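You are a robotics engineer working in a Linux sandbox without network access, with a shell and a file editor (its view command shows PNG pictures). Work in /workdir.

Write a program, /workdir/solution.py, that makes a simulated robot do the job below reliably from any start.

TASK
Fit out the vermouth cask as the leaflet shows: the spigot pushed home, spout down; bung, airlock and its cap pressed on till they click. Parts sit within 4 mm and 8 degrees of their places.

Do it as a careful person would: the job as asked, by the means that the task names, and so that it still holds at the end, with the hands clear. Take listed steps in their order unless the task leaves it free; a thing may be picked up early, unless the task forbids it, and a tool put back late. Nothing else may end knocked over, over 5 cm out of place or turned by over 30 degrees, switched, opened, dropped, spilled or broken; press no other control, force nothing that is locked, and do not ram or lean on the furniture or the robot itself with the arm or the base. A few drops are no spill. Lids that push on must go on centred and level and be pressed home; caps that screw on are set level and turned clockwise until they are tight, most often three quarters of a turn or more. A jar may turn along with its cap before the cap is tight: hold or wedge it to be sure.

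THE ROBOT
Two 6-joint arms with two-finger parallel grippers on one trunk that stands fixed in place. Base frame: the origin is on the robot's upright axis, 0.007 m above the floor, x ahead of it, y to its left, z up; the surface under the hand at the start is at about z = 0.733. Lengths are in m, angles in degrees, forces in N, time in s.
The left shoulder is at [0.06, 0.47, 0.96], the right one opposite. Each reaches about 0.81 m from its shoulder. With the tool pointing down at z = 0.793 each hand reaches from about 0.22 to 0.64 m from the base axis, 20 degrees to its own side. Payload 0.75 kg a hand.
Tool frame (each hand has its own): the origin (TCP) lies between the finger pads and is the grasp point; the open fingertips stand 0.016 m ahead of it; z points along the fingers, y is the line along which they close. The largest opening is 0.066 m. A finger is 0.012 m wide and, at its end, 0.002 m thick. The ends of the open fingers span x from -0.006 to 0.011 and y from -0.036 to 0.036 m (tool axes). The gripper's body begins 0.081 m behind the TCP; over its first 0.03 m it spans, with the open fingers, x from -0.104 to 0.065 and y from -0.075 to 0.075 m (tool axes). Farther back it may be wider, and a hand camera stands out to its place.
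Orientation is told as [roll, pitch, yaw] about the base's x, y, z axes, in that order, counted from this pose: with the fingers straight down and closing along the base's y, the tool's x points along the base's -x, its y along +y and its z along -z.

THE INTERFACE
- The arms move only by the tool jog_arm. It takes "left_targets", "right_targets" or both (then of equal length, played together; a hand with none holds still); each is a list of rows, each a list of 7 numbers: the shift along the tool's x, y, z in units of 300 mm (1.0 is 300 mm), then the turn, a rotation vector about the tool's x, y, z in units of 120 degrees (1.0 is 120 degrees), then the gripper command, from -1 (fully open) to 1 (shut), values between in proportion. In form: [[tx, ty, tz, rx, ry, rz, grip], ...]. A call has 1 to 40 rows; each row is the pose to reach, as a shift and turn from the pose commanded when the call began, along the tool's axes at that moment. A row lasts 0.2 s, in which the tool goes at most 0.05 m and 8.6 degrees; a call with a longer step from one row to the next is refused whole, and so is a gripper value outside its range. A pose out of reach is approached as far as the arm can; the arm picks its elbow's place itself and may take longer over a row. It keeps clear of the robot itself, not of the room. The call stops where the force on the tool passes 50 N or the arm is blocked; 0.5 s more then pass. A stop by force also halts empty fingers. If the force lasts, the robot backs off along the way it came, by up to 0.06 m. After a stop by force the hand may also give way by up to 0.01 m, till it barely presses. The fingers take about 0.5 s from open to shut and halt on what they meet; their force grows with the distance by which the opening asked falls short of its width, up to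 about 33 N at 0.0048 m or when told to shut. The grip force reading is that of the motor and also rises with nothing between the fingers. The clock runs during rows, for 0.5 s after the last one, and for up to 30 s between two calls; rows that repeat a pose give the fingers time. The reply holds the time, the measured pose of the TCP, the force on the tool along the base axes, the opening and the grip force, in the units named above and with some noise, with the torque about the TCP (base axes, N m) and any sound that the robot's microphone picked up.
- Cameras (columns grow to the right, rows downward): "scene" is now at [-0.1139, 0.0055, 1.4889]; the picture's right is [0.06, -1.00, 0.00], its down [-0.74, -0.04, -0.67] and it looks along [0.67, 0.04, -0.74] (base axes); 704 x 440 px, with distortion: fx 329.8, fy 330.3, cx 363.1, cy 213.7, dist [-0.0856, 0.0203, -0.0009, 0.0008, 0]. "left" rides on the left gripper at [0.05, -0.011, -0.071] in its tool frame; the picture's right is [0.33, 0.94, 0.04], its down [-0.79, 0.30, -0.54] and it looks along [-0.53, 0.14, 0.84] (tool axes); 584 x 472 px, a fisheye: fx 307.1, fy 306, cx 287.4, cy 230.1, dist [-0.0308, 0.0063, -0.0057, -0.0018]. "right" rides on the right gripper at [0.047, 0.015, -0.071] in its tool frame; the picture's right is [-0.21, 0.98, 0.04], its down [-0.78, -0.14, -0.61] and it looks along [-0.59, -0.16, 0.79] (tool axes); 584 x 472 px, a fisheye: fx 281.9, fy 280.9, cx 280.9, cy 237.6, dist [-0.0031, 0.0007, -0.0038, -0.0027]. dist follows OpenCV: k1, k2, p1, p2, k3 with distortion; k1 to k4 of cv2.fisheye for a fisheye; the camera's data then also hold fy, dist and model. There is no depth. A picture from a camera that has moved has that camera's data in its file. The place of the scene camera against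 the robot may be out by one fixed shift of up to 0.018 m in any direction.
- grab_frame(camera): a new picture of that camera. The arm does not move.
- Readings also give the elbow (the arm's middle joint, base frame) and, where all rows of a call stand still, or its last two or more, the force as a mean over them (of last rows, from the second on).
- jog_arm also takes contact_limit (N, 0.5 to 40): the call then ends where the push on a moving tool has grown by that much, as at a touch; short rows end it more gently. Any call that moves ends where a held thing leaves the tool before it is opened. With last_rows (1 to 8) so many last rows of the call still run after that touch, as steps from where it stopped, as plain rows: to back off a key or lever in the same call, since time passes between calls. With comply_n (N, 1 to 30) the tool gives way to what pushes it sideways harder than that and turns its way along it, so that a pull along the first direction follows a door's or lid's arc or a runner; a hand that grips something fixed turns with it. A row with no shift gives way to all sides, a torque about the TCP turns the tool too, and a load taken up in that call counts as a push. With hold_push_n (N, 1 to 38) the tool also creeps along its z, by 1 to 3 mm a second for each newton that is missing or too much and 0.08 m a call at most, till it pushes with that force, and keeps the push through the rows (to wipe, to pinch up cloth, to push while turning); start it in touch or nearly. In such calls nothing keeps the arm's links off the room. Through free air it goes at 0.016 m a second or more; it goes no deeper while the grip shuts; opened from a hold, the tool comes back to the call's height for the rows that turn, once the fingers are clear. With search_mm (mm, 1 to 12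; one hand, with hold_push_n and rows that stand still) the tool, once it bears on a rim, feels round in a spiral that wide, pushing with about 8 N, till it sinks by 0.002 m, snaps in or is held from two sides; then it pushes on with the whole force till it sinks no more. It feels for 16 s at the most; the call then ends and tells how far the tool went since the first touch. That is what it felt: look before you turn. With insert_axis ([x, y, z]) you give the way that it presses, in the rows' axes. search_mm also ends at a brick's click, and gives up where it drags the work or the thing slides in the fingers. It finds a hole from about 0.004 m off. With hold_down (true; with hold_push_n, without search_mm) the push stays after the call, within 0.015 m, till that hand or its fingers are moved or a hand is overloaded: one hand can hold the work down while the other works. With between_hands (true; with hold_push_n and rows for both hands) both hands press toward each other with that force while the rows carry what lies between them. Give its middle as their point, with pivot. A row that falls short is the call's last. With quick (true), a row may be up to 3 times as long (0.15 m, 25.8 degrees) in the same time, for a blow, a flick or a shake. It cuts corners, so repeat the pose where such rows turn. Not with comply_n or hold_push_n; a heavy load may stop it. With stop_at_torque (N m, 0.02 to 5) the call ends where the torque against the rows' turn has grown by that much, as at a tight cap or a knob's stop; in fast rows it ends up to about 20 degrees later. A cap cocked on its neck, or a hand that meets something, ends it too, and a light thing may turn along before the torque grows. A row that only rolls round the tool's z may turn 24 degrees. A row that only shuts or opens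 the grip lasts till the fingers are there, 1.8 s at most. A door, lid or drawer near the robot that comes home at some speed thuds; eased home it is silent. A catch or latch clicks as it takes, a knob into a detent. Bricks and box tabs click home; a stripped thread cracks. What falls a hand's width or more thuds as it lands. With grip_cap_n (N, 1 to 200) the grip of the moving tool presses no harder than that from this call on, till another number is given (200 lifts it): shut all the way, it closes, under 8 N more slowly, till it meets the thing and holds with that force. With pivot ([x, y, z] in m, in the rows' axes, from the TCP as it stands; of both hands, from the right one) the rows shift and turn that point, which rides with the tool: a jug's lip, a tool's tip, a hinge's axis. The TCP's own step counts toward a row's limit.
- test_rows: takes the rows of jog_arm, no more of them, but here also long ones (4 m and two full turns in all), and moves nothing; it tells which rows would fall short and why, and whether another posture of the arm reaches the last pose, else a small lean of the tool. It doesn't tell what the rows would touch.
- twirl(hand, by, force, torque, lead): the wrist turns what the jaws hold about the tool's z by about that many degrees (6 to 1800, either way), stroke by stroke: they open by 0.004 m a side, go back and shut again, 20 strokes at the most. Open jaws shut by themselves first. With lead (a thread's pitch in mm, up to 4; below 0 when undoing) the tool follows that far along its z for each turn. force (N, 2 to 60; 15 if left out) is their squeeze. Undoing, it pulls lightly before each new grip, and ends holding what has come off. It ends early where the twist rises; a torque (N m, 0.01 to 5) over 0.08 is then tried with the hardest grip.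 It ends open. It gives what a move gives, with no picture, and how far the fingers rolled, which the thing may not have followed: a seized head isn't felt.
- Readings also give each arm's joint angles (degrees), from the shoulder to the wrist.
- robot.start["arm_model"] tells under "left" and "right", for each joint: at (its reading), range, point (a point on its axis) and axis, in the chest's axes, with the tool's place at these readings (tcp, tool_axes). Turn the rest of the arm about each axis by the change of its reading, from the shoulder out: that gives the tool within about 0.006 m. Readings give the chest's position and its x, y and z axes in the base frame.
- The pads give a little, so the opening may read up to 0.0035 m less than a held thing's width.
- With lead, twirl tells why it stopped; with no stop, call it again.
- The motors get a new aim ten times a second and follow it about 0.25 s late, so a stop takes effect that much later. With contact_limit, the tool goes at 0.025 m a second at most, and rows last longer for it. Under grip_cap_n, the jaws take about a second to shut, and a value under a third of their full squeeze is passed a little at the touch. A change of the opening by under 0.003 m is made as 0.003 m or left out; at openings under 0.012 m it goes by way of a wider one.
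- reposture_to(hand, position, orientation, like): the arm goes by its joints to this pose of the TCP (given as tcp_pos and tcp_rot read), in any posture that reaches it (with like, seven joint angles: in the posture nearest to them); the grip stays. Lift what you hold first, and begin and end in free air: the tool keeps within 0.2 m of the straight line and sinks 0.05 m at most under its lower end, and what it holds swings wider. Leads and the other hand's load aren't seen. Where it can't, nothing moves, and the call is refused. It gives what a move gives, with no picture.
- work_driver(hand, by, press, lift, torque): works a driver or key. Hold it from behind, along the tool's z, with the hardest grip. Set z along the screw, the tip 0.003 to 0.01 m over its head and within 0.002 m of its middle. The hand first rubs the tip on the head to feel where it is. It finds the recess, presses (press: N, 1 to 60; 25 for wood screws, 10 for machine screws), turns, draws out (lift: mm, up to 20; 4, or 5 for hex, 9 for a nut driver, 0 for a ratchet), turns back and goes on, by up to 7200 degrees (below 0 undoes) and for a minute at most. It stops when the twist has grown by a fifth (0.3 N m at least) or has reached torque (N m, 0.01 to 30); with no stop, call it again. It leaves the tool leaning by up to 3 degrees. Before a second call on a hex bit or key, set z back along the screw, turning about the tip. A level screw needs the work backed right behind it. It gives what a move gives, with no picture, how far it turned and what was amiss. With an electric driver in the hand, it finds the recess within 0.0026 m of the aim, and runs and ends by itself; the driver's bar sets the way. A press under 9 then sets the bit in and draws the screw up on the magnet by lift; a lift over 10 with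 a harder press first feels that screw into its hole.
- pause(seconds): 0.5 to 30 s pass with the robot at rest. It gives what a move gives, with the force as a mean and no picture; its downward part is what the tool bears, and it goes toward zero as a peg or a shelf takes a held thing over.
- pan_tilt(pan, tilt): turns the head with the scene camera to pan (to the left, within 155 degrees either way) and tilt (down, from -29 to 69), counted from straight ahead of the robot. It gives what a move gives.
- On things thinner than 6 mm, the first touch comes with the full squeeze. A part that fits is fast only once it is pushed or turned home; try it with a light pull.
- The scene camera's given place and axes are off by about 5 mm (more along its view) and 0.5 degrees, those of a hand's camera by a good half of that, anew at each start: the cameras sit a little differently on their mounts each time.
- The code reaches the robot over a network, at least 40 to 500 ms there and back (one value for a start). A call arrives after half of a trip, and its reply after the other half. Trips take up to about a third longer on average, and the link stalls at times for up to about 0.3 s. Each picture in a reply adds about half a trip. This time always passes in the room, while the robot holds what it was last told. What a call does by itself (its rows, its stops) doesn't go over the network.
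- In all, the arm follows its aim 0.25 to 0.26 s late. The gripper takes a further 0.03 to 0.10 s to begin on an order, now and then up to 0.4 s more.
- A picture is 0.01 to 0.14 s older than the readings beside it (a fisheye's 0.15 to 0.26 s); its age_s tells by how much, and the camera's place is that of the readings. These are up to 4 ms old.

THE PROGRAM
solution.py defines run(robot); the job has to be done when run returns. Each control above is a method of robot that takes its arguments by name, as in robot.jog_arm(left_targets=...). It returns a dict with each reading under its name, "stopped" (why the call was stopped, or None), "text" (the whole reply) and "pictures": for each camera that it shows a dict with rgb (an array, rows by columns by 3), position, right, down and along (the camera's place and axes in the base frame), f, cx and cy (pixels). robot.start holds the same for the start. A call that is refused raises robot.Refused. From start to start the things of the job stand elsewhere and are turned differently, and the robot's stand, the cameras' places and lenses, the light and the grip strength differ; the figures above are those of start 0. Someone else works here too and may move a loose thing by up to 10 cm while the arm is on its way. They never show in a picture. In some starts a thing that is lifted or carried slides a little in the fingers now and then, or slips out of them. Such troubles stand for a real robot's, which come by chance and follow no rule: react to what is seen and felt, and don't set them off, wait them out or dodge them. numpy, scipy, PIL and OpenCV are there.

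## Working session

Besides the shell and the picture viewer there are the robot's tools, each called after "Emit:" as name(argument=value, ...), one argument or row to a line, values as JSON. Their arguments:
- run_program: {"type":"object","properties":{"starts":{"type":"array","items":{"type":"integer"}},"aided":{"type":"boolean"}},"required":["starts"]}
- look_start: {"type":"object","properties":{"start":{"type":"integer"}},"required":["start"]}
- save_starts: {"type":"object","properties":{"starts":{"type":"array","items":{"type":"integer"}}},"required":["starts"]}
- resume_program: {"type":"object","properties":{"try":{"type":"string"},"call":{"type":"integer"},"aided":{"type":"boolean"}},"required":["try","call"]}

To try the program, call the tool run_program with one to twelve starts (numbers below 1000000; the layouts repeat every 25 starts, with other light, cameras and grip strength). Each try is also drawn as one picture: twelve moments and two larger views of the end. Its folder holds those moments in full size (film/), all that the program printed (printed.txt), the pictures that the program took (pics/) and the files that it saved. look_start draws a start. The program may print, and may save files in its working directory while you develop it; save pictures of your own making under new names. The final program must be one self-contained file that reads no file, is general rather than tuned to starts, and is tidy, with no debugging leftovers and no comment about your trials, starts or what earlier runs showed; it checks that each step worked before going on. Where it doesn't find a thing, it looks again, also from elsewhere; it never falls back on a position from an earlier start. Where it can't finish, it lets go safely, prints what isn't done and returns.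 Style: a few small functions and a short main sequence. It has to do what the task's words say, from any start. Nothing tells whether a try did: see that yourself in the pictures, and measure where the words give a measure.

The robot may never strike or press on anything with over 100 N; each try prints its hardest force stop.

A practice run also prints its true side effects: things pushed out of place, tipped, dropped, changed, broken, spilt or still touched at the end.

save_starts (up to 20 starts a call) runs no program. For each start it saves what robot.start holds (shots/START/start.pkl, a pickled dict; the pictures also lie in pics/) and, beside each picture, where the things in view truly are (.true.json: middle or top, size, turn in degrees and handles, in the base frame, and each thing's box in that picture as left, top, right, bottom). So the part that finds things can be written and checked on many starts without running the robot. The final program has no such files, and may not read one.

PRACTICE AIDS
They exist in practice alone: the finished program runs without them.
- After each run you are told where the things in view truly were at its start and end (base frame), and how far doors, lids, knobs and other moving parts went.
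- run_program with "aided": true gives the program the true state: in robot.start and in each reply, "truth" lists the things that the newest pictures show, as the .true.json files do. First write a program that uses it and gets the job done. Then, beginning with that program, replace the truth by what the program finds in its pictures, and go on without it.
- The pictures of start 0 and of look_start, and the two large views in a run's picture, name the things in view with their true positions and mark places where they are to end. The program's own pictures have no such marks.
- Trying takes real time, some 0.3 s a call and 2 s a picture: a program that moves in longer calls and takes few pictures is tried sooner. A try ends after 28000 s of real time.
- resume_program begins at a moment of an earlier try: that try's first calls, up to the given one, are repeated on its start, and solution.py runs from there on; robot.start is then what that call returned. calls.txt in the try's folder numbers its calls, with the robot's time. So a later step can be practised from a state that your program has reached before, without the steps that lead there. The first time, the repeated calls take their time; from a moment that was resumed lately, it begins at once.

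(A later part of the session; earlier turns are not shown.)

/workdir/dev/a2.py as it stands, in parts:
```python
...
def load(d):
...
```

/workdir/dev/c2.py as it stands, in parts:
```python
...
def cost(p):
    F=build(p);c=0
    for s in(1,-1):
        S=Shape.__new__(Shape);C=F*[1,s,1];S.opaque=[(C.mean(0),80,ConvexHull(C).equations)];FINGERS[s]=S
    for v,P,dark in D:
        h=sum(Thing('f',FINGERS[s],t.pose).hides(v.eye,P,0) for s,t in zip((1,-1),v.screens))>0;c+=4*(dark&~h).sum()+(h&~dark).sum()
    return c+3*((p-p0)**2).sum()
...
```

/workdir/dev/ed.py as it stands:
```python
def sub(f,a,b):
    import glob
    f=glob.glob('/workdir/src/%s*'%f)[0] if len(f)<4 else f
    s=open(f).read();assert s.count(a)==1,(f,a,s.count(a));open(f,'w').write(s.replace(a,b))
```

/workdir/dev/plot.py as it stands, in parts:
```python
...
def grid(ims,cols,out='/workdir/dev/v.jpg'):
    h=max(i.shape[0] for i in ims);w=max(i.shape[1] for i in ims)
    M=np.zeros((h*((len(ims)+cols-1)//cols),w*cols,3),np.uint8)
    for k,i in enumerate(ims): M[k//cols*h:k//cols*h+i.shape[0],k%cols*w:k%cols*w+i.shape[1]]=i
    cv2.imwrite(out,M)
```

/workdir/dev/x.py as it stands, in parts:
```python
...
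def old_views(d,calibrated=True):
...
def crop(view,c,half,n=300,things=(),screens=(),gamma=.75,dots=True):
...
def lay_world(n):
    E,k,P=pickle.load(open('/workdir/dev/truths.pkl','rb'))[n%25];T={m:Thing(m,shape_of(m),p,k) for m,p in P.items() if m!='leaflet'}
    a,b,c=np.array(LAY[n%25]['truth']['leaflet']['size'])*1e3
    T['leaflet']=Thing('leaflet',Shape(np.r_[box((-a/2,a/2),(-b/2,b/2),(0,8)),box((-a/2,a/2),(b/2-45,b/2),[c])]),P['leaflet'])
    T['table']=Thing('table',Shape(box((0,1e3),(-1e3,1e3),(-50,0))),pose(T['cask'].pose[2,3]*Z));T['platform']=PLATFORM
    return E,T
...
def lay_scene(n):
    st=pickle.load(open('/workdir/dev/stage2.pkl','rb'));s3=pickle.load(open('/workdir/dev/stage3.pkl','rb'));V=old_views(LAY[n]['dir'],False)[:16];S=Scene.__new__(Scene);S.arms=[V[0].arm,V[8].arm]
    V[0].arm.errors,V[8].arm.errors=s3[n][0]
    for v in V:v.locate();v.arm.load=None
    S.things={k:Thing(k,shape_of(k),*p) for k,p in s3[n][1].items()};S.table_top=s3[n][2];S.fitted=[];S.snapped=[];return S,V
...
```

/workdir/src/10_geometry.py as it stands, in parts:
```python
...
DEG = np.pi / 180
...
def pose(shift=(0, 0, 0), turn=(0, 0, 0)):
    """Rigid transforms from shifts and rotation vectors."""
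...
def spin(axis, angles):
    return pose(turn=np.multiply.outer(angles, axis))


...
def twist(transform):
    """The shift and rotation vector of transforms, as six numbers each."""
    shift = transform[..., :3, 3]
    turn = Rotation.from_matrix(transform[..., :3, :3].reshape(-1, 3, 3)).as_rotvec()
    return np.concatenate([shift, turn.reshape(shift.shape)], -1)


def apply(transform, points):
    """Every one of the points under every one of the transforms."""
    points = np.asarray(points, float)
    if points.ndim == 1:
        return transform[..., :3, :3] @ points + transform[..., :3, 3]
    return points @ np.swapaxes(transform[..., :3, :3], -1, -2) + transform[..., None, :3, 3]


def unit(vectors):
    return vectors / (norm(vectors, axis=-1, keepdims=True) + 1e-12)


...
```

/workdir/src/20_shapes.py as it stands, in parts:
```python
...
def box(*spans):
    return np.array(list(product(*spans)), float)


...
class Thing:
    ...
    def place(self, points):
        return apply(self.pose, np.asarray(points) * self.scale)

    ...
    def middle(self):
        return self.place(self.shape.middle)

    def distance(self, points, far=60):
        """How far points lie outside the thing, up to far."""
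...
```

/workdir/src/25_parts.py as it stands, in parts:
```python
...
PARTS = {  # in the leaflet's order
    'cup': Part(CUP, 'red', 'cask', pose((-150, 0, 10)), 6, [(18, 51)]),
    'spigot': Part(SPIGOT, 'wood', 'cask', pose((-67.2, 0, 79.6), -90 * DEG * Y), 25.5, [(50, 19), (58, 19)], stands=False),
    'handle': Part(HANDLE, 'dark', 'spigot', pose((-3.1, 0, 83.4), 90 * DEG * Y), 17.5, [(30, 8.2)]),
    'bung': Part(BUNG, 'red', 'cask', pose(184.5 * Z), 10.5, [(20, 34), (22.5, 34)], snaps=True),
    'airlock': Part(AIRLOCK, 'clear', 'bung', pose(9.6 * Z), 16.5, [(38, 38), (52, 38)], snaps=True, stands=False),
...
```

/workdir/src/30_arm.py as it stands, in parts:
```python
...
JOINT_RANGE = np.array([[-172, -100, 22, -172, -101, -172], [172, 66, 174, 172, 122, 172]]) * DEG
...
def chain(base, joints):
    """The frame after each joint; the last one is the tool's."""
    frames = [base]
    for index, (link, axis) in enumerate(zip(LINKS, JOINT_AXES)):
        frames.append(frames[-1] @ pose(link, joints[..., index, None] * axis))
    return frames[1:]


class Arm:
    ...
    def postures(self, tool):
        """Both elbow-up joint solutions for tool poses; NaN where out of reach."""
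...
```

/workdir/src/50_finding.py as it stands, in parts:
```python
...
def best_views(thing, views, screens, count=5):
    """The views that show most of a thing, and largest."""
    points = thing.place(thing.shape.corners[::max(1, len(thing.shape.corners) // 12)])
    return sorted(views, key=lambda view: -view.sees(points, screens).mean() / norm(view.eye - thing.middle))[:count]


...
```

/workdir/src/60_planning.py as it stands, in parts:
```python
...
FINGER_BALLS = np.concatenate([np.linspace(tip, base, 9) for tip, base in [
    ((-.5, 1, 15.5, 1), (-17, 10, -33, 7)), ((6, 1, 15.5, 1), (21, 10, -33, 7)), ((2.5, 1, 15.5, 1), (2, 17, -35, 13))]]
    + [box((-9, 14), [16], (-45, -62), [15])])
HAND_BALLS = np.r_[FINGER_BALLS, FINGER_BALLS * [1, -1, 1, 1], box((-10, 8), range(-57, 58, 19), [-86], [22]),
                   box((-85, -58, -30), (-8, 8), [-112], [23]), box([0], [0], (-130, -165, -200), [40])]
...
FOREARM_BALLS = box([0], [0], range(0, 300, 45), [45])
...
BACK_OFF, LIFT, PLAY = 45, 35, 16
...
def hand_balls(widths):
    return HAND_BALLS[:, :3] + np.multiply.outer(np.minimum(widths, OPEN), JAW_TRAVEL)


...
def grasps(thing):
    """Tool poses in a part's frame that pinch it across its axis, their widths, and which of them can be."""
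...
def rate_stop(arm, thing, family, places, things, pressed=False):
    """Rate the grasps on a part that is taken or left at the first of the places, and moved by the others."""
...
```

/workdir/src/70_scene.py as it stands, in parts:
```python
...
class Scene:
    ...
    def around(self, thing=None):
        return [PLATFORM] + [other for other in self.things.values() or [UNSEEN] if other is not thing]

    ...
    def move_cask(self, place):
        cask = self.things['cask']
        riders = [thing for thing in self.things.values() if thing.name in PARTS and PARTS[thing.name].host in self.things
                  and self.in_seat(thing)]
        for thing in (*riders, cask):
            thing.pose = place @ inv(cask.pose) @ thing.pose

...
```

View /workdir/runs/027_start208/film.png

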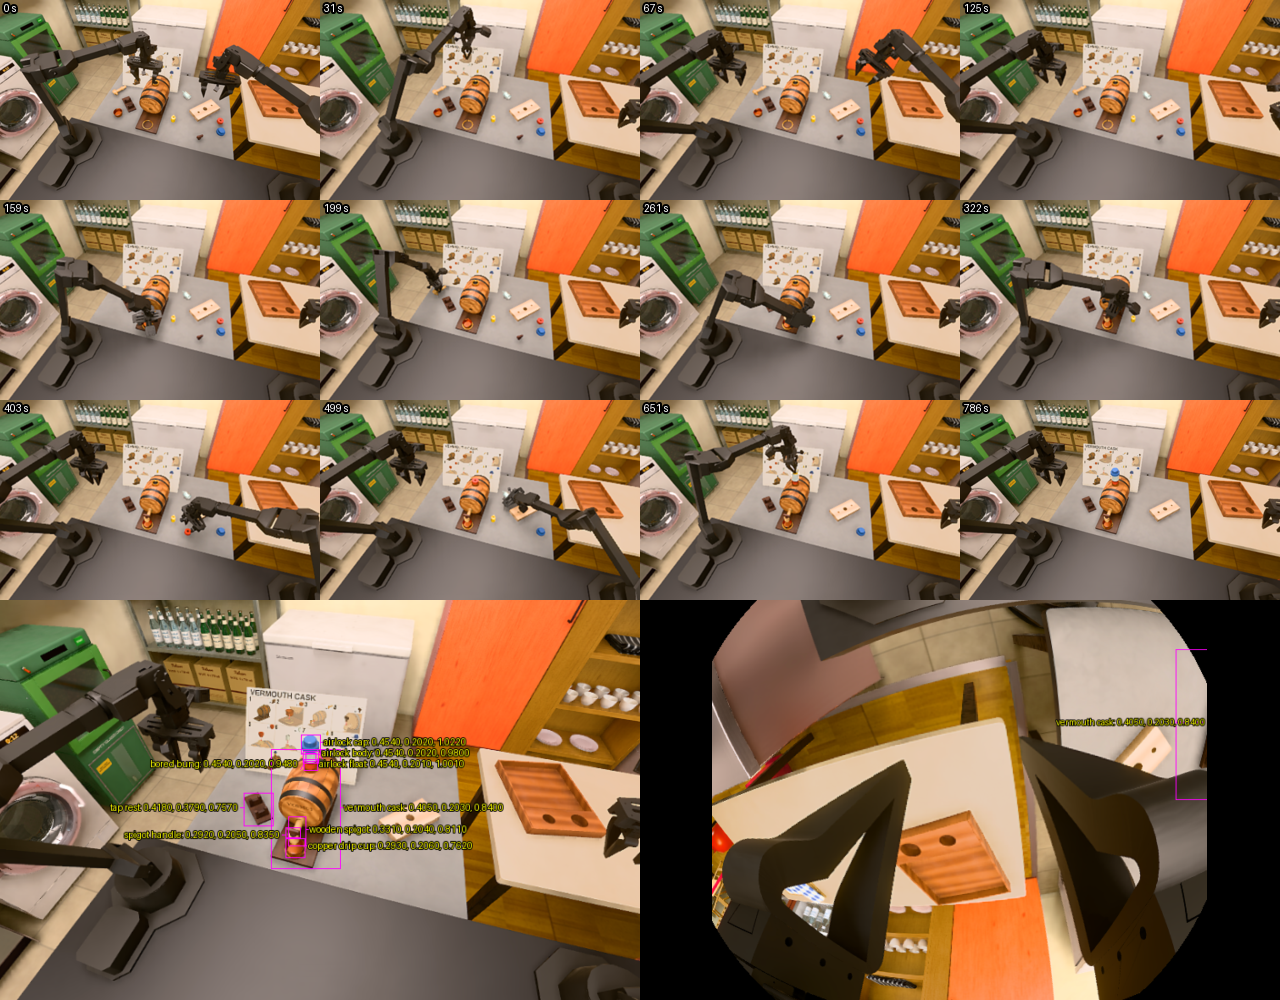

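```bash
cd /workdir/dev; cat plot.py; python3 - <<'E'
import glob,cv2
from plot import grid
fs=sorted(glob.glob('/workdir/runs/027_start208/w/*handle*'))[:9]+sorted(glob.glob('/workdir/runs/027_start208/w/*float*'))+sorted(glob.glob('/workdir/runs/027_start212/w/*float*'))[:4]+sorted(glob.glob('/workdir/runs/027_start200/w/*handle*'))[:6]
grid([cv2.imread(f) for f in fs],6)
E
```

```text
import cv2,numpy as np
COL=[(255,0,0),(0,0,255),(0,160,0),(200,0,200),(0,160,200),(0,0,0),(200,200,0)]
def panel(series,title='',w=440,h=330,line=False):
    im=np.full((h,w,3),255,np.uint8);X=np.concatenate([s[0] for s in series]);Y=np.concatenate([s[1] for s in series])
    x0,x1,y0,y1=X.min(),X.max()+1e-9,Y.min(),Y.max()+1e-9
    f=lambda x,y:(int(50+(x-x0)/(x1-x0)*(w-65)),int(h-25-(y-y0)/(y1-y0)*(h-45)))
    for k in np.linspace(0,1,5):
        x=x0+k*(x1-x0);y=y0+k*(y1-y0);cv2.line(im,f(x,y0),f(x,y1),(220,)*3);cv2.line(im,f(x0,y),f(x1,y),(220,)*3)
        cv2.putText(im,'%.3g'%x,(f(x,y0)[0]-20,h-8),0,.4,(0,0,0));cv2.putText(im,'%.3g'%y,(0,f(x0,y)[1]+4),0,.4,(0,0,0))
    for k,(xs,ys) in enumerate(series):
        for x,y in zip(xs,ys): cv2.circle(im,f(x,y),2,COL[k%7],-1)
        if line: cv2.polylines(im,[np.array([f(x,y) for x,y in zip(xs,ys)])],False,COL[k%7])
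    cv2.putText(im,title,(60,14),0,.5,(0,0,0));return im
def grid(ims,cols,out='/workdir/dev/v.jpg'):
    h=max(i.shape[0] for i in ims);w=max(i.shape[1] for i in ims)
    M=np.zeros((h*((len(ims)+cols-1)//cols),w*cols,3),np.uint8)
    for k,i in enumerate(ims): M[k//cols*h:k//cols*h+i.shape[0],k%cols*w:k%cols*w+i.shape[1]]=i
    cv2.imwrite(out,M)
```

View /workdir/dev/v.jpg

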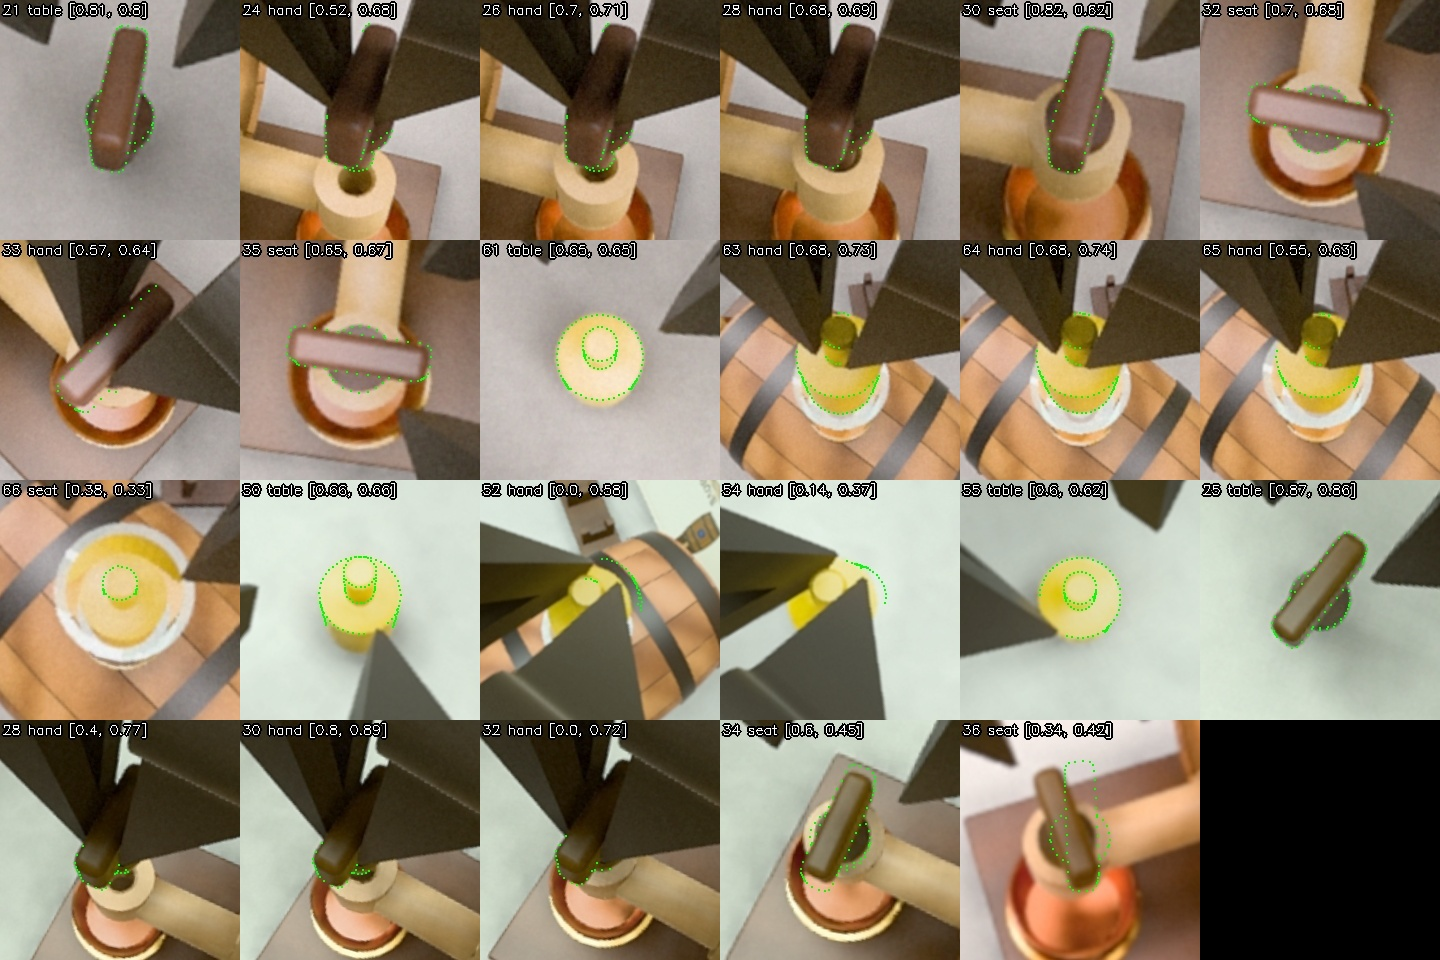

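```bash
cd /workdir/dev; cat > t.py <<'E'
from x import *
ims=[]
for n,name in [(4,'cup'),(11,'airlock'),(23,'airlock'),(13,'float'),(21,'cap'),(20,'cup'),(21,'cup'),(14,'handle')]:
    S,V=lay_scene(n);t=S.things[name];fam=grasps(t);things=S.around(t)
    a=[rate_stop(arm,t,fam,[t.pose,pose(LIFT*Z)@t.pose],things) for arm in S.arms]
    seat=S.seat(t)
    near=sorted([(round(o.distance(t.place(t.shape.corners),200).min()),o.name) for o in things if o.name!='table'])[:3]
    print(n,name,t.middle.round(),[ (np.isfinite(s.cost).sum(),s.cost.min().round(1)) for s in a],near,[round(norm((t.middle-x.shoulder)[:2])) for x in S.arms],'cask',S.things['cask'].pose[:3,3].round(),twist(S.things['cask'].pose)[5]//DEG)
    v=best_views(t,V,things)[0];ims.append(crop(v,t.middle,170,360,[o for o in S.things.values() if o.name!='table']))
grid(ims,4)
E
python3 t.py
```

```text
4 cup [ 320. -150.  751.] [(np.int64(5), np.float64(2.0)), (np.int64(11), np.float64(0.9))] [(70, 'airlock'), (79, 'float'), (102, 'block')] [672, 412] cask [380. 120. 741.] -14.0
11 airlock [612. 157. 755.] [(np.int64(0), np.float64(inf)), (np.int64(0), np.float64(inf))] [(29, 'leaflet'), (62, 'cask'), (67, 'block')] [635, 835] cask [434. 143. 736.] 19.0
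23 airlock [638. -82. 763.] [(np.int64(0), np.float64(inf)), (np.int64(0), np.float64(inf))] [(47, 'leaflet'), (51, 'cask'), (57, 'block')] [799, 696] cask [507.  52. 745.] -1.0
13 float [619. 110. 763.] [(np.int64(0), np.float64(inf)), (np.int64(0), np.float64(inf))] [(38, 'cask'), (39, 'leaflet'), (50, 'block')] [665, 805] cask [478. 175. 737.] -6.0
21 cap [590.  70. 754.] [(np.int64(0), np.float64(inf)), (np.int64(0), np.float64(inf))] [(44, 'block'), (47, 'leaflet'), (89, 'cask')] [664, 756] cask [389. 179. 742.] 1.0
20 cup [ 329. -217.  747.] [(np.int64(0), np.float64(inf)), (np.int64(11), np.float64(0.8))] [(32, 'bung'), (33, 'block'), (58, 'airlock')] [738, 369] cask [434.  53. 735.] -4.0
21 cup [453. 318. 754.] [(np.int64(11), np.float64(0.9)), (np.int64(0), np.float64(inf))] [(34, 'rest'), (41, 'leaflet'), (51, 'cask')] [422, 880] cask [389. 179. 742.] 1.0
14 handle [ 329. -235.  762.] [(np.int64(0), np.float64(inf)), (np.int64(8), np.float64(0.5))] [(44, 'cap'), (55, 'block'), (94, 'bung')] [754, 357] cask [354.   4. 744.] -91.0
```

View /workdir/dev/v.jpg

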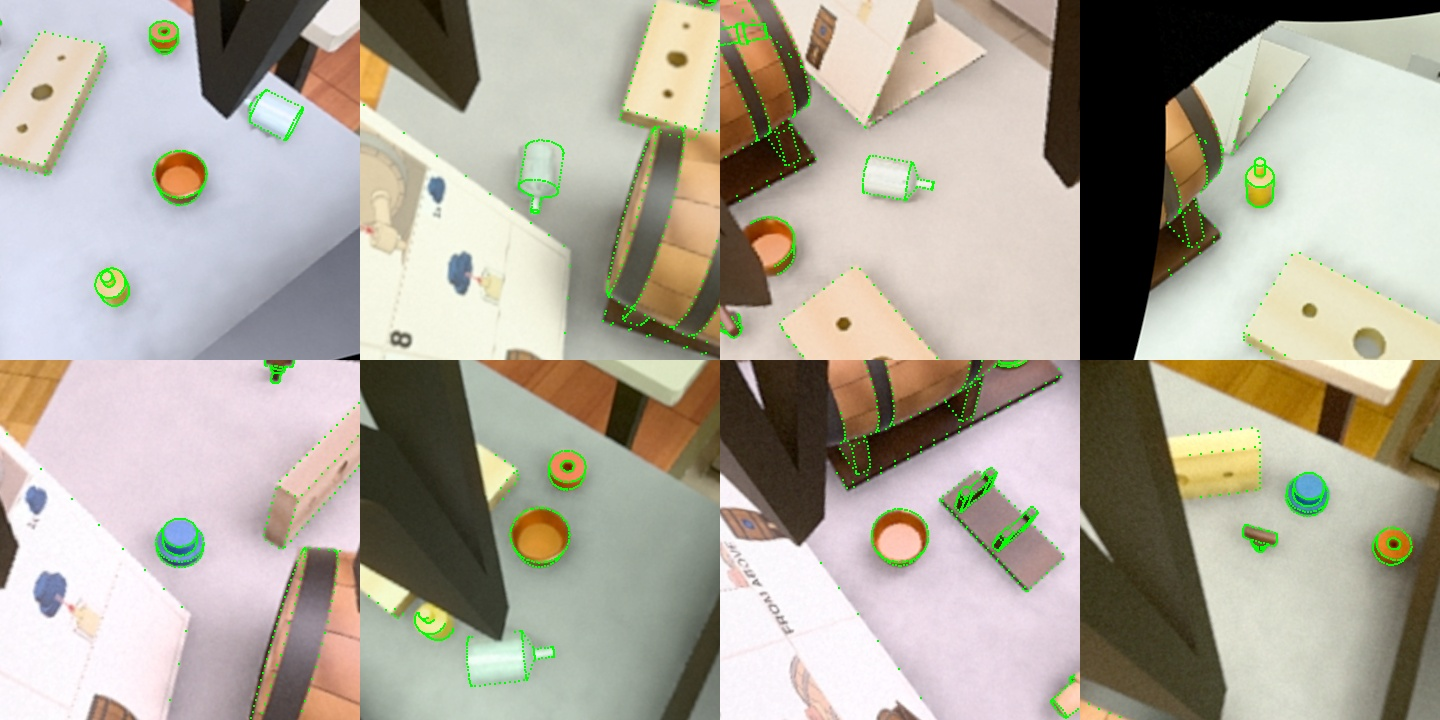

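```bash
cd /workdir/dev; cat > t.py <<'E'
from x import *
def parts_gap(arm,q,w,things):
    frames=chain(arm.base,q);C=np.concatenate([apply(frames[5],hand_balls(w)),apply(frames[5],[apply(arm.mount,-7*Z)]),apply(frames[2],FOREARM_BALLS[:,:3])],-2);R=np.r_[HAND_BALLS[:,3],16,FOREARM_BALLS[:,3]]
    G=np.array([t.distance(C,70)-R for t in things]);return G
B=np.r_[HAND_BALLS,[[50,0,-71,16]],FOREARM_BALLS]
for n,name in [(11,'airlock'),(23,'airlock'),(13,'float'),(21,'cap')]:
    S,V=lay_scene(n);t=S.things[name];tools,widths,ok=grasps(t);things=S.around(t)
    for arm in S.arms:
        T=t.pose@tools[ok];W=widths[ok];Q=arm.postures(T);res=[]
        for f in (0,1):
            fine=np.isfinite(Q[f]).all(1)&(Q[f]>JOINT_RANGE[0]-8*DEG).all(1)&(Q[f]<JOINT_RANGE[1]+8*DEG).all(1)
            if not fine.any(): continue
            G=parts_gap(arm,Q[f][fine],W[fine]+16,things)
            for i,(q,Ti) in enumerate(zip(Q[f][fine],T[fine])):
                g=G[:,i];a,b=np.unravel_index(g.argmin(),g.shape);res.append((g.min().round(1),things[a].name,B[b].round(),(q/DEG).round(),round(np.arccos(-Ti[2,2]*.9999)/DEG)))
        res.sort(key=lambda r:-r[0]);print(n,name,arm.side,len(res))
        for r in res[:8:2]: print('    ',*r)
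E
python3 t.py; python3 - <<'E'
import pickle
s=pickle.load(open('/workdir/shots/0/start.pkl','rb'))
print([ (j['range']) for j in s['arm_model']['left']['joints']] if 'joints' in s['arm_model']['left'] else s['arm_model']['left'])
E
```

```text
11 airlock left 232
     -11.3 leaflet [   0.    0. -130.   40.] [-25.  69.  32. -18.  67.  41.] 21
     -12.0 cask [  8. -57. -86.  22.] [-30.  63.  46.  -4.  50.  35.] 22
     -12.4 cask [  8. -57. -86.  22.] [-31.  69.  32.   3.  67.  30.] 13
     -12.7 cask [-10.  57. -86.  22.] [ -30.   62.   49.   -4.   49. -145.] 22
11 airlock right 0
23 airlock left 0
23 airlock right 220
     -4.3 table [ 6. -1. 16.  1.] [32. 63. 50. 15. 30. 69.] 39
     -4.3 table [-0.  1. 16.  1.] [  32.   62.   51.   14.   29. -111.] 39
     -4.3 table [ 6. -1. 16.  1.] [  32.   63.   50. -165.  -30. -111.] 39
     -4.3 table [-0.  1. 16.  1.] [  32.   62.   51. -166.  -29.   69.] 39
13 float left 408
     -25.3 cask [  8. -57. -86.  22.] [-26.  69.  29. -26.  64.  59.] 30
     -25.3 cask [  8. -57. -86.  22.] [ -26.   69.   29.  154.  -64. -121.] 30
     -25.7 cask [  8. -38. -86.  22.] [-31.  69.  26.  -6.  66.  18.] 20
     -26.7 cask [   0.    0. -165.   40.] [-31.  71.  27.  -6.  63.  18.] 20
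13 float right 0
21 cap left 356
     -2.2 cask [  0.   0. 180.  45.] [-44.  65.  42.  25.  53. -54.] 30
     -2.6 block [  8. -57. -86.  22.] [-41.  61.  51.  19.  42. -36.] 30
     -2.8 cask [   0.    0. -165.   40.] [-39.  59.  55.   6.  37. -12.] 30
     -3.3 block [-10.  57. -86.  22.] [-44.  64.  44.  26.  52. 125.] 30
21 cap right 16
     -25.9 block [   0.    0. -130.   40.] [ 46.  73.  41. -13.   6.  13.] 60
     -28.9 block [   0.    0. -130.   40.] [ 46.  73.  41. -13.   6.  14.] 60
     -32.7 block [ -58.   -8. -112.   23.] [  46.   73.   43.  -16.    5. -164.] 60
     -33.6 block [   0.    0. -130.   40.] [  46.   73.   42.  -16.    5. -163.] 60
{'at': [51.96, 17.32, 0.0, 72.81, -0.06, 90.78, 51.87], 'range': [[-175.0, 175.0], [-104.0, 70.0], [0.0, 0.0], [2.0, 178.0], [-175.0, 175.0], [-105.0, 126.0], [-175.0, 175.0]], 'point': [[0.06, 0.47, -0.048], [0.06, 0.47, 0.0], [0.06, 0.47, 0.0], [0.15, 0.3549, 0.2687], [0.2733, 0.1974, 0.2682], [0.3349, 0.1186, 0.268], [0.334, 0.12, 0.1633]], 'axis': [[0.0, 0.0, -1.0], [0.7876, 0.6162, 0.0], [0.0, 0.0, 0.0], [0.7876, 0.6162, 0.0], [-0.6162, 0.7876, 0.0022], [0.7876, 0.6162, 0.0011], [0.0089, -0.0132, 0.9999]], 'slides': [False, False, False, False, False, False, False], 'tcp': [0.3332, 0.1212, 0.0683], 'tool_axes': [[-1.0, 0.0007, 0.0081], [0.0008, 0.9999, 0.0132], [-0.0081, 0.0132, -0.9999]]}
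```

```bash
cd /workdir/dev; cat > t.py <<'E'
from x import *
ims=[]
for d in ['runs/008_start8','runs/008_start13']:
  V=old_views(d);R=[v.arm for v in V if v.arm.side=='right'][0]
  for v in V:
    if v.tag!='hand': continue
    print(v.other if not isinstance(v.other,dict) else {k:np.shape(x) for k,x in v.other.items()})
    im=(255*(v.picture['rgb'][...,::-1]/255.)**.55).astype(np.uint8);ims.append(cv2.resize(im,None,fx=.6,fy=.6))
grid(ims,4)
E
python3 t.py | head -3; grep -n "hand" closeup_run.py b*.py a*.py | head
```

```text
[ 1.   0.3  1.2 -0.   1.6  1. ]
[ 1.   0.3  1.2 -0.   1.6  0.2]
[ 1.   0.3  1.2 -0.   1.6 -0.6]
closeup_run.py:33:    targets=[(n,np.array(truth[n]['centre']),.135,[0,25,45,55,68,68]) for n in('wooden spigot','spigot handle','copper drip cup','airlock float','bored bung','airlock body','airlock cap')]
closeup_run.py:50:        A['right'].joint(ik('right',TT(Rz(yaw*D)@R0,[.3,-.1,1.05])),hold=4,g=g);A['left'].look('hand');LOG[-1]['other']=A['right'].a
b6.py:12:    V=[v for v in old_views(d) if v.tag!='hand'];n=int(d.split('start')[1]);k=lay_k(n);t=Thing('cask',S,lay_cask(LAY[n]['truth']['vermouth cask'],k),k);P=t.pose.copy();t0=time.time()
b7.py:4:'spigot handle':(lambda r,z1,rc,z2,a,b,h:([L((r,0),(r,z1)),L((rc,z1),(rc,z2)),box((-b,b),(-a,a),(z2,h))],[]),dict(r=5,z1=16,rc=9,z2=22,a=16.5,b=4,h=39.5)),
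b7.py:19:        for a in range(0,360,90) if tr['tilt'] or 'handle' in name else [0]:
a7.py:11:  for n in('wooden spigot','spigot handle','copper drip cup','airlock float','bored bung','airlock body','airlock cap'):
```

View /workdir/dev/v.jpg

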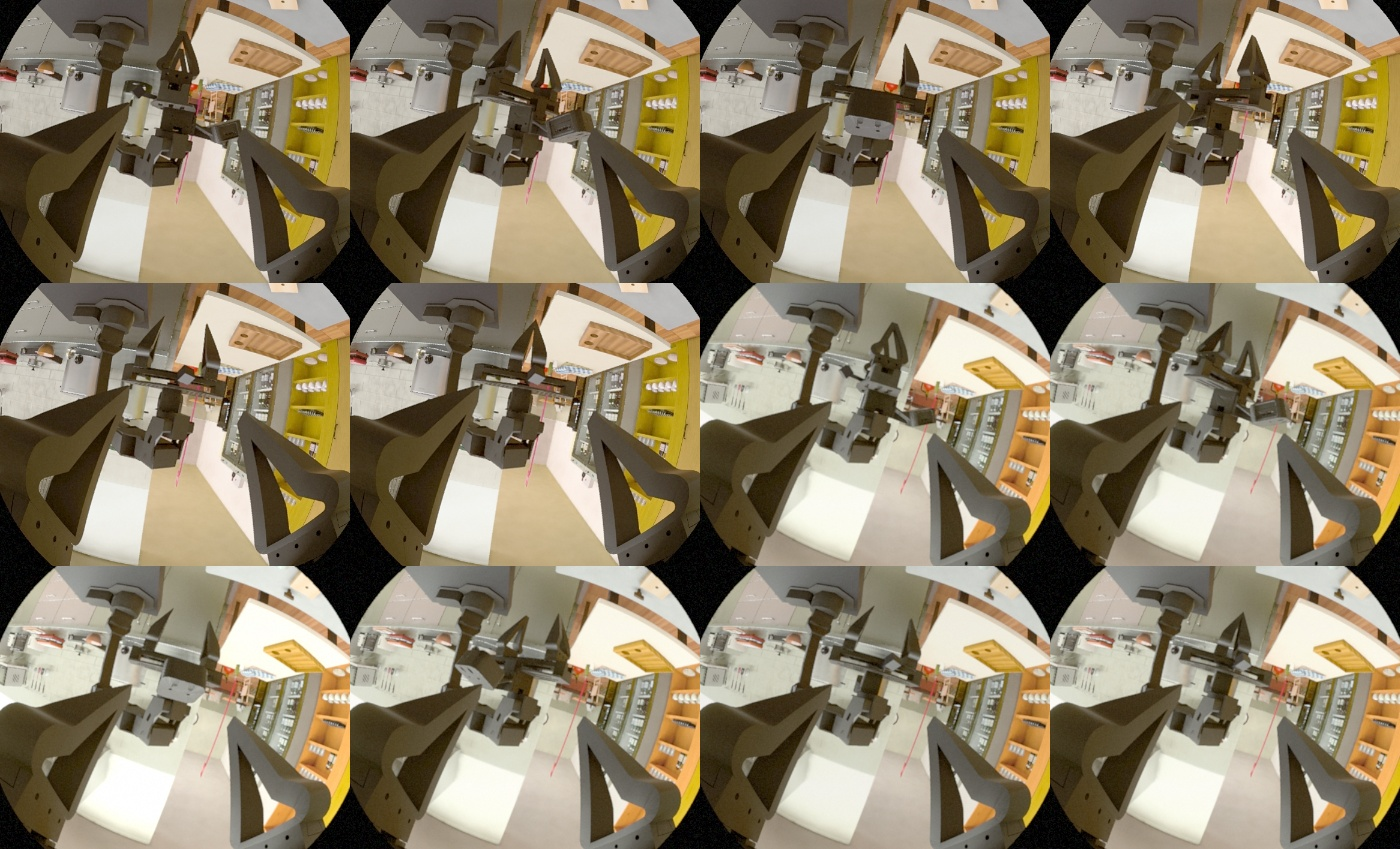

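```bash
cd /workdir/dev; cat > h.py <<'E'
from x import *
ims=[]
for d in ['runs/008_start13']:
  V=old_views(d);R=[v.arm for v in V if v.arm.side=='right'][0]
  for v in [v for v in V if v.tag=='hand'][:5]:
    fr=chain(R.base,v.other+R.offset);T=fr[5];c=apply(T,-110*Z);half=150;n=700
    z=unit(c-v.eye);x=unit(np.cross(z,Z+1e-3*X));y=np.cross(z,x);D=norm(c-v.eye)
    im=crop(v,c,half,n,gamma=.5)
    def P(p): r=p-v.eye;s=D/(r@z);return tuple(((np.array([r@x,r@y])*s+half)/(2*half)*(n-1)).astype(int).tolist()),s*n/2/half
    C=np.r_[np.c_[apply(T,hand_balls(66)),HAND_BALLS[:,3]][HAND_BALLS[:,2]<-40],[[*apply(T@R.mount,-7*Z),16]],np.c_[apply(fr[2],FOREARM_BALLS[:,:3]),FOREARM_BALLS[:,3]]]
    M=np.zeros((n,n),np.uint8)
    for b in C: p,s=P(b[:3]);cv2.circle(M,p,int(b[3]*s),255,-1)
    cv2.drawContours(im,cv2.findContours(M,cv2.RETR_LIST,1)[0],-1,(0,255,0),1)
    for h in range(0,-241,-20): p,s=P(apply(T,h*Z));cv2.circle(im,p,2,(0,0,255),-1)
    print(D,apply(inv(T),v.eye));ims.append(im)
grid([ims[i] for i in(0,1,2,4)],2)
E
python3 h.py
```

```text
273.16971685458867 [  32.   269.9 -137.2]
272.34608026258815 [-165.2  215.2 -134.2]
272.3462024325671 [-269.1   34.4 -134.2]
272.34638423627797 [-215.4 -164.8 -134.2]
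270.99615469205844 [ 267.9  -31.9 -135.1]
```

View /workdir/dev/v.jpg

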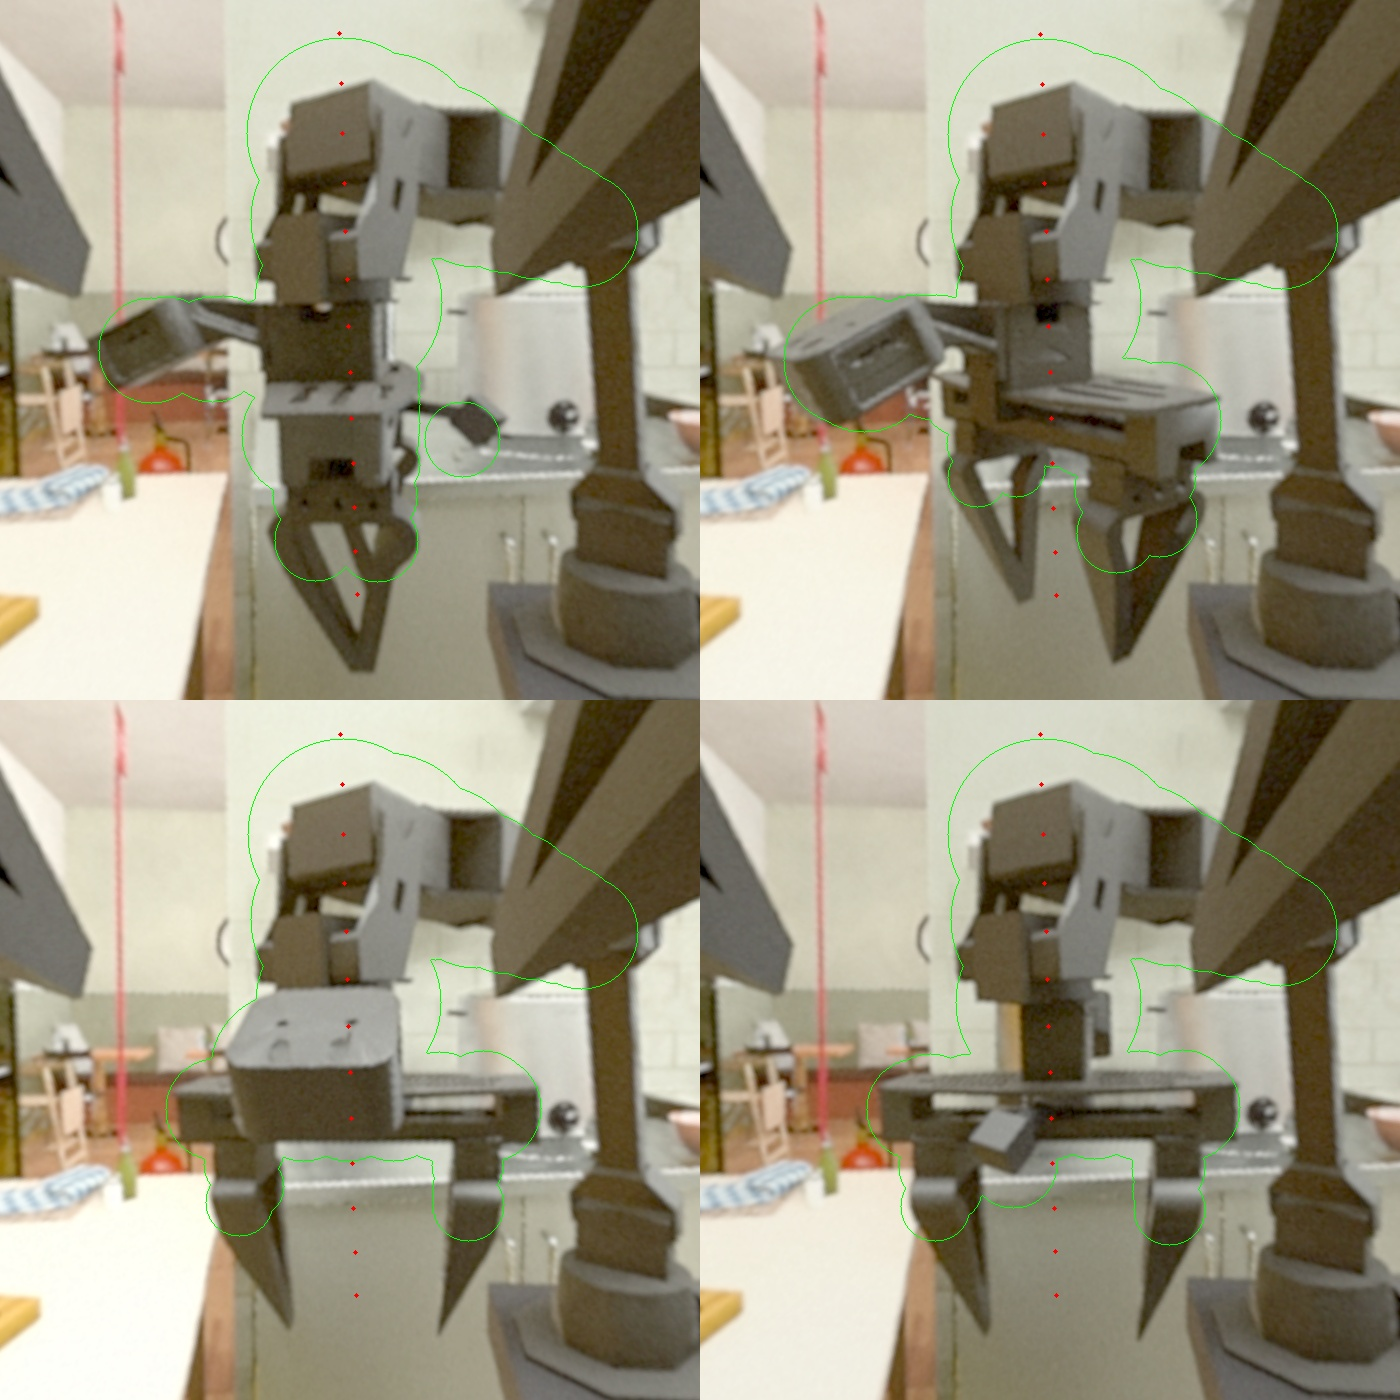

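```bash
cd /workdir/dev; python3 - <<'E'
from ed import sub
sub('60',"""HAND_BALLS = np.r_[FINGER_BALLS, FINGER_BALLS * [1, -1, 1, 1], box((-10, 8), range(-57, 58, 19), [-86], [22]),
                   box((-85, -58, -30), (-8, 8), [-112], [23]), box([0], [0], (-130, -165, -200), [40])]""",
"""HAND_BALLS = np.r_[FINGER_BALLS, FINGER_BALLS * [1, -1, 1, 1],
                   box((-5, 10), range(-60, 61, 15), [-86], [15]), box((-15, 20), (-72, 72), (-94, -77), [4]),
                   box([-96], (-10, 10), [-107], [16]), box([-77], (-10, 10), [-116], [16]),
                   [(-52, 0, -123, 15), (-20, 3, -115, 24), (0, 3, -115, 24), (0, 0, -150, 36), (0, 0, -180, 30), (0, 0, -200, 32)]]""")
sub('60',"range(0, 300, 45), [45])","range(0, 300, 30), [34])")
sub('60',"[apply(arm.mount, -7 * Z), *load]","[apply(arm.mount, -11 * Z), *load]")
sub('60',"HAND_BALLS[:, 3], 16,","HAND_BALLS[:, 3], 14,")
E
sed -i 's/-7\*Z),16/-11*Z),14/' h.py; sed -i 's/-7\*Z/-11*Z/; s/3\],16,/3],14,/' t.py; python3 t.py; sed -i 's/grid(\[ims\[i\] for i in(0,1,2,4)\],2)/grid([ims[i][:,50:600] for i in(0,3,4)],3)/' h.py; python3 h.py >/dev/null
```

```text
[ 1.   0.3  1.2 -0.   1.6  1. ]
[ 1.   0.3  1.2 -0.   1.6  0.2]
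[ 1.   0.3  1.2 -0.   1.6 -0.6]
[ 1.   0.3  1.2 -0.   1.6 -1.4]
[1.  0.3 1.2 0.  1.6 2.6]
[1.  0.3 1.2 0.  1.6 2.6]
[ 1.   0.3  1.2 -0.   1.6  1. ]
[1.  0.3 1.2 0.  1.6 0.2]
[ 1.   0.3  1.2  0.   1.6 -0.6]
[ 1.   0.3  1.2  0.   1.6 -1.4]
[1.  0.3 1.2 0.  1.6 2.6]
[1.  0.3 1.2 0.  1.6 2.6]
```

View /workdir/dev/v.jpg

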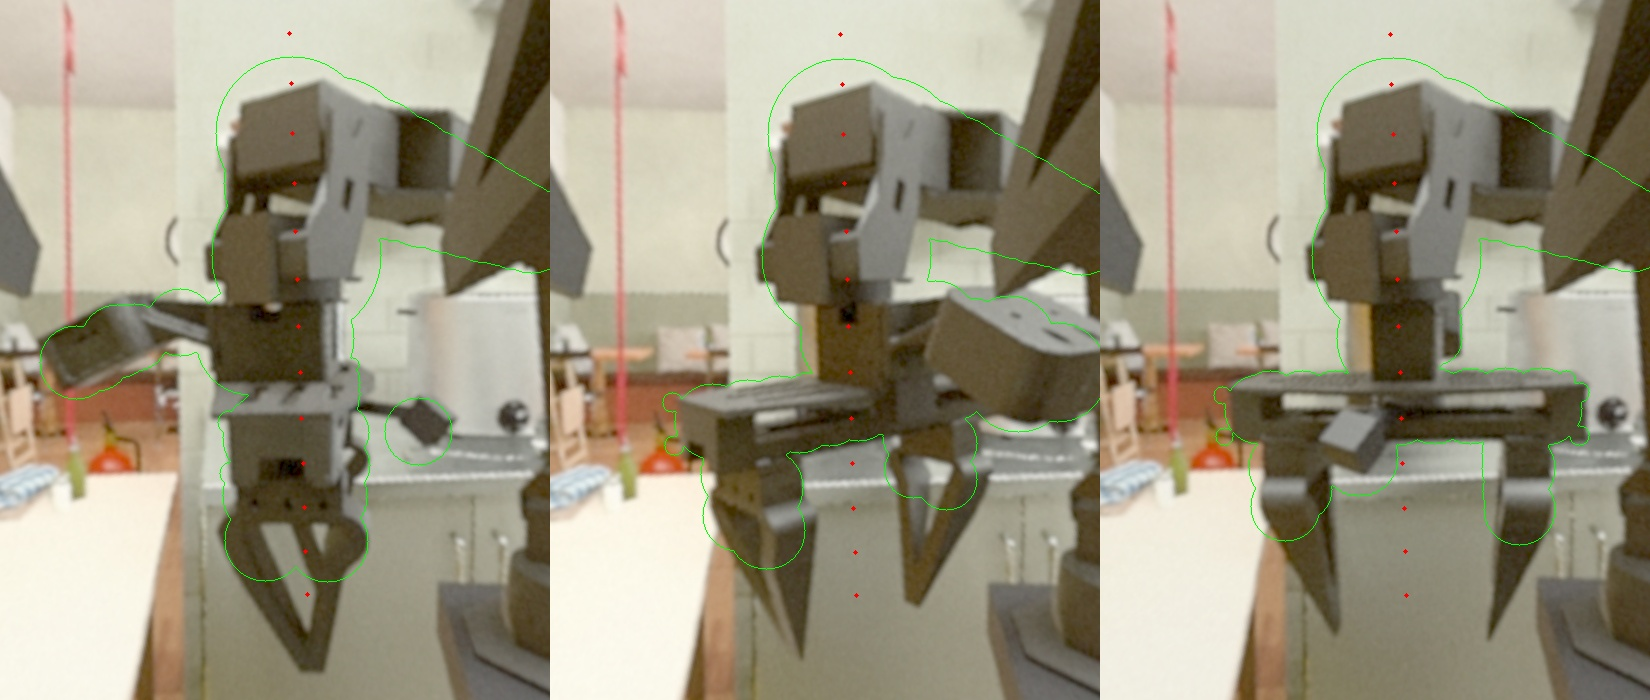

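```bash
cd /workdir/dev; python3 - <<'E'
from ed import sub
sub('60',"box((-5, 10), range(-60, 61, 15), [-86], [15]), box((-15, 20),","box((-8, 6), range(-60, 61, 15), [-86], [15]), box((-19, 17),")
E
cat > tight.py <<'E'
from x import *
import x
x.AZIMUTHS=np.arange(0,360,5)*DEG;x.PITCHES=np.arange(-130,131,5)*DEG
def parts_gap(arm,q,w,things):
    frames=chain(arm.base,q);C=np.concatenate([apply(frames[5],hand_balls(w)),apply(frames[5],[apply(arm.mount,-11*Z)]),apply(frames[2],FOREARM_BALLS[:,:3])],-2);R=np.r_[HAND_BALLS[:,3],14,FOREARM_BALLS[:,3]]
    G=np.array([t.distance(C,70)-R for t in things]);return G
B=np.r_[HAND_BALLS,[[50,0,-71,16]],FOREARM_BALLS]
for n,name in [(11,'airlock'),(23,'airlock'),(13,'float'),(21,'cap')]:
  for late in (0,1):
    S,V=lay_scene(n);t=S.things[name];tools,widths,ok=grasps(t)[:3];things=S.around(t)
    for m in list(PARTS)[:list(PARTS).index(name)*late]: S.things[m].pose=S.seat(S.things[m])
    for arm in S.arms:
        T=t.pose@tools[ok];W=widths[ok];Q=arm.postures(T);res=[]
        for f in (0,1):
            fine=np.isfinite(Q[f]).all(1)&(Q[f]>JOINT_RANGE[0]).all(1)&(Q[f]<JOINT_RANGE[1]).all(1)
            if not fine.any(): continue
            G=parts_gap(arm,Q[f][fine],W[fine]+16,things)
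            for i,(q,Ti) in enumerate(zip(Q[f][fine],T[fine])):
                g=G[:,i];a,b=np.unravel_index(g.argmin(),g.shape);res.append((g.min().round(1),things[a].name,B[b].round(),(q/DEG).round(),round(np.arccos(-Ti[2,2]*.9999)/DEG)))
        res.sort(key=lambda r:-r[0])
        if res: print(n,name,'late' if late else 'early',arm.side,sum(r[0]>1 for r in res),*res[0])
E
python3 tight.py
```

```text
11 airlock early left 2 1.9 leaflet [ 50.   0. -71.  16.] [-27.  65.  41. -14.  59.  40.] 20
11 airlock late left 2 1.9 leaflet [ 50.   0. -71.  16.] [-27.  65.  41. -14.  59.  40.] 20
23 airlock early right 0 -2.6 table [ 6. -1. 16.  1.] [32. 66. 41. 10. 40. 73.] 34
23 airlock late right 0 -2.6 table [ 6. -1. 16.  1.] [32. 66. 41. 10. 40. 73.] 34
13 float early left 0 -20.0 cask [   0.    3. -115.   24.] [-34.  61.  44.   3.  50.  -8.] 25
13 float late left 0 -20.3 cask [  6. -30. -86.  15.] [-47.  65.  58.  82.  52.  67.] 65
21 cap early left 39 6.6 cask [  0.   0. 210.  34.] [-44.  65.  42.  25.  53. -54.] 30
21 cap late left 0 -3.4 leaflet [  6.  30. -86.  15.] [-30.  66.  43. -34.  54.  68.] 35
```

```bash
cd /workdir/dev; python3 - <<'E'
from ed import sub
sub('30',"[172, 66, 174,","[172, 68, 174,")
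E
cat > t.py <<'E'
from x import *
import x
for n,name in [(11,'airlock'),(23,'airlock'),(13,'float'),(21,'cap')]:
  for late,D in ((0,0),(1,0),(0,42),(1,42),(1,70)):
    S,V=lay_scene(n);t=S.things[name];fam=grasps(t);things=S.around(t);c=S.things['cask'];P=c.pose
    done=list(PARTS)[:list(PARTS).index(name)*late]
    for m in done: S.things[m].pose=S.seat(S.things[m])
    out=[]
    for a in range(0,360 if D else 1,30):
        S.move_cask(pose(D*apply(spin(Z,a*DEG),X))@P)
        room=min(min(o.distance(c.place(c.shape.corners)).min(),c.distance(o.place(o.shape.corners)).min()) for o in S.around(c) if o.name not in done+['table','platform'])
        cost=min(rate_stop(arm,t,fam,[t.pose,pose(LIFT*Z)@t.pose],things).cost.min() for arm in S.arms)
        if np.isfinite(cost): out.append('%d:%.1f(%.0f)'%(a,cost,room))
    print(n,name,'late' if late else 'early',D,*out)
E
python3 t.py; python3 tight.py
```

```text
11 airlock early 0
11 airlock late 0
11 airlock early 42 120:3.7(19) 150:2.3(29) 180:2.0(47) 210:2.0(60) 240:2.1(57)
11 airlock late 42 120:4.0(25) 150:2.3(43) 180:2.0(56) 210:2.0(60) 240:2.1(57)
11 airlock late 70 90:2.6(-0) 120:2.0(24) 150:2.0(54) 180:2.0(60) 210:2.0(60) 240:2.0(42) 270:2.7(22)
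23 airlock early 0
23 airlock late 0
23 airlock early 42
23 airlock late 42
23 airlock late 70
13 float early 0
13 float late 0
13 float early 42
13 float late 42
13 float late 70 90:6.4(29) 150:2.3(60) 180:2.0(60) 210:2.6(46)
21 cap early 0 0:2.9(50)
21 cap late 0
21 cap early 42 30:4.8(20) 60:2.9(14) 90:2.9(8) 120:2.9(13) 150:2.9(28) 180:2.9(49) 210:2.9(37) 240:3.3(22) 270:5.1(15)
21 cap late 42 60:5.8(14) 180:5.8(49) 210:4.8(60) 240:4.8(47) 270:5.1(33)
21 cap late 70 30:4.8(1) 60:3.0(-3) 90:3.2(-3) 180:4.8(48) 210:2.9(60) 240:2.9(47) 270:5.0(17)
11 airlock early left 2 1.9 leaflet [ 50.   0. -71.  16.] [-27.  65.  41. -14.  59.  40.] 20
11 airlock late left 2 1.9 leaflet [ 50.   0. -71.  16.] [-27.  65.  41. -14.  59.  40.] 20
23 airlock early right 0 -2.6 table [ 6. -1. 16.  1.] [32. 66. 41. 10. 40. 73.] 34
23 airlock late right 0 -2.6 table [ 6. -1. 16.  1.] [32. 66. 41. 10. 40. 73.] 34
13 float early left 0 -17.3 cask [   0.    3. -115.   24.] [-37.  66.  33.  16.  61. -40.] 25
13 float late left 0 -20.1 cask [ -8.  60. -86.  15.] [ -48.   66.   58.   88.   55. -118.] 70
21 cap early left 56 9.0 block [ 14. -16. -62.  15.] [-42.  67.  36.  17.  57. -43.] 25
21 cap late left 0 1.0 leaflet [  6.  60. -86.  15.] [-33.  68.  35. -18.  59.  45.] 25
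```

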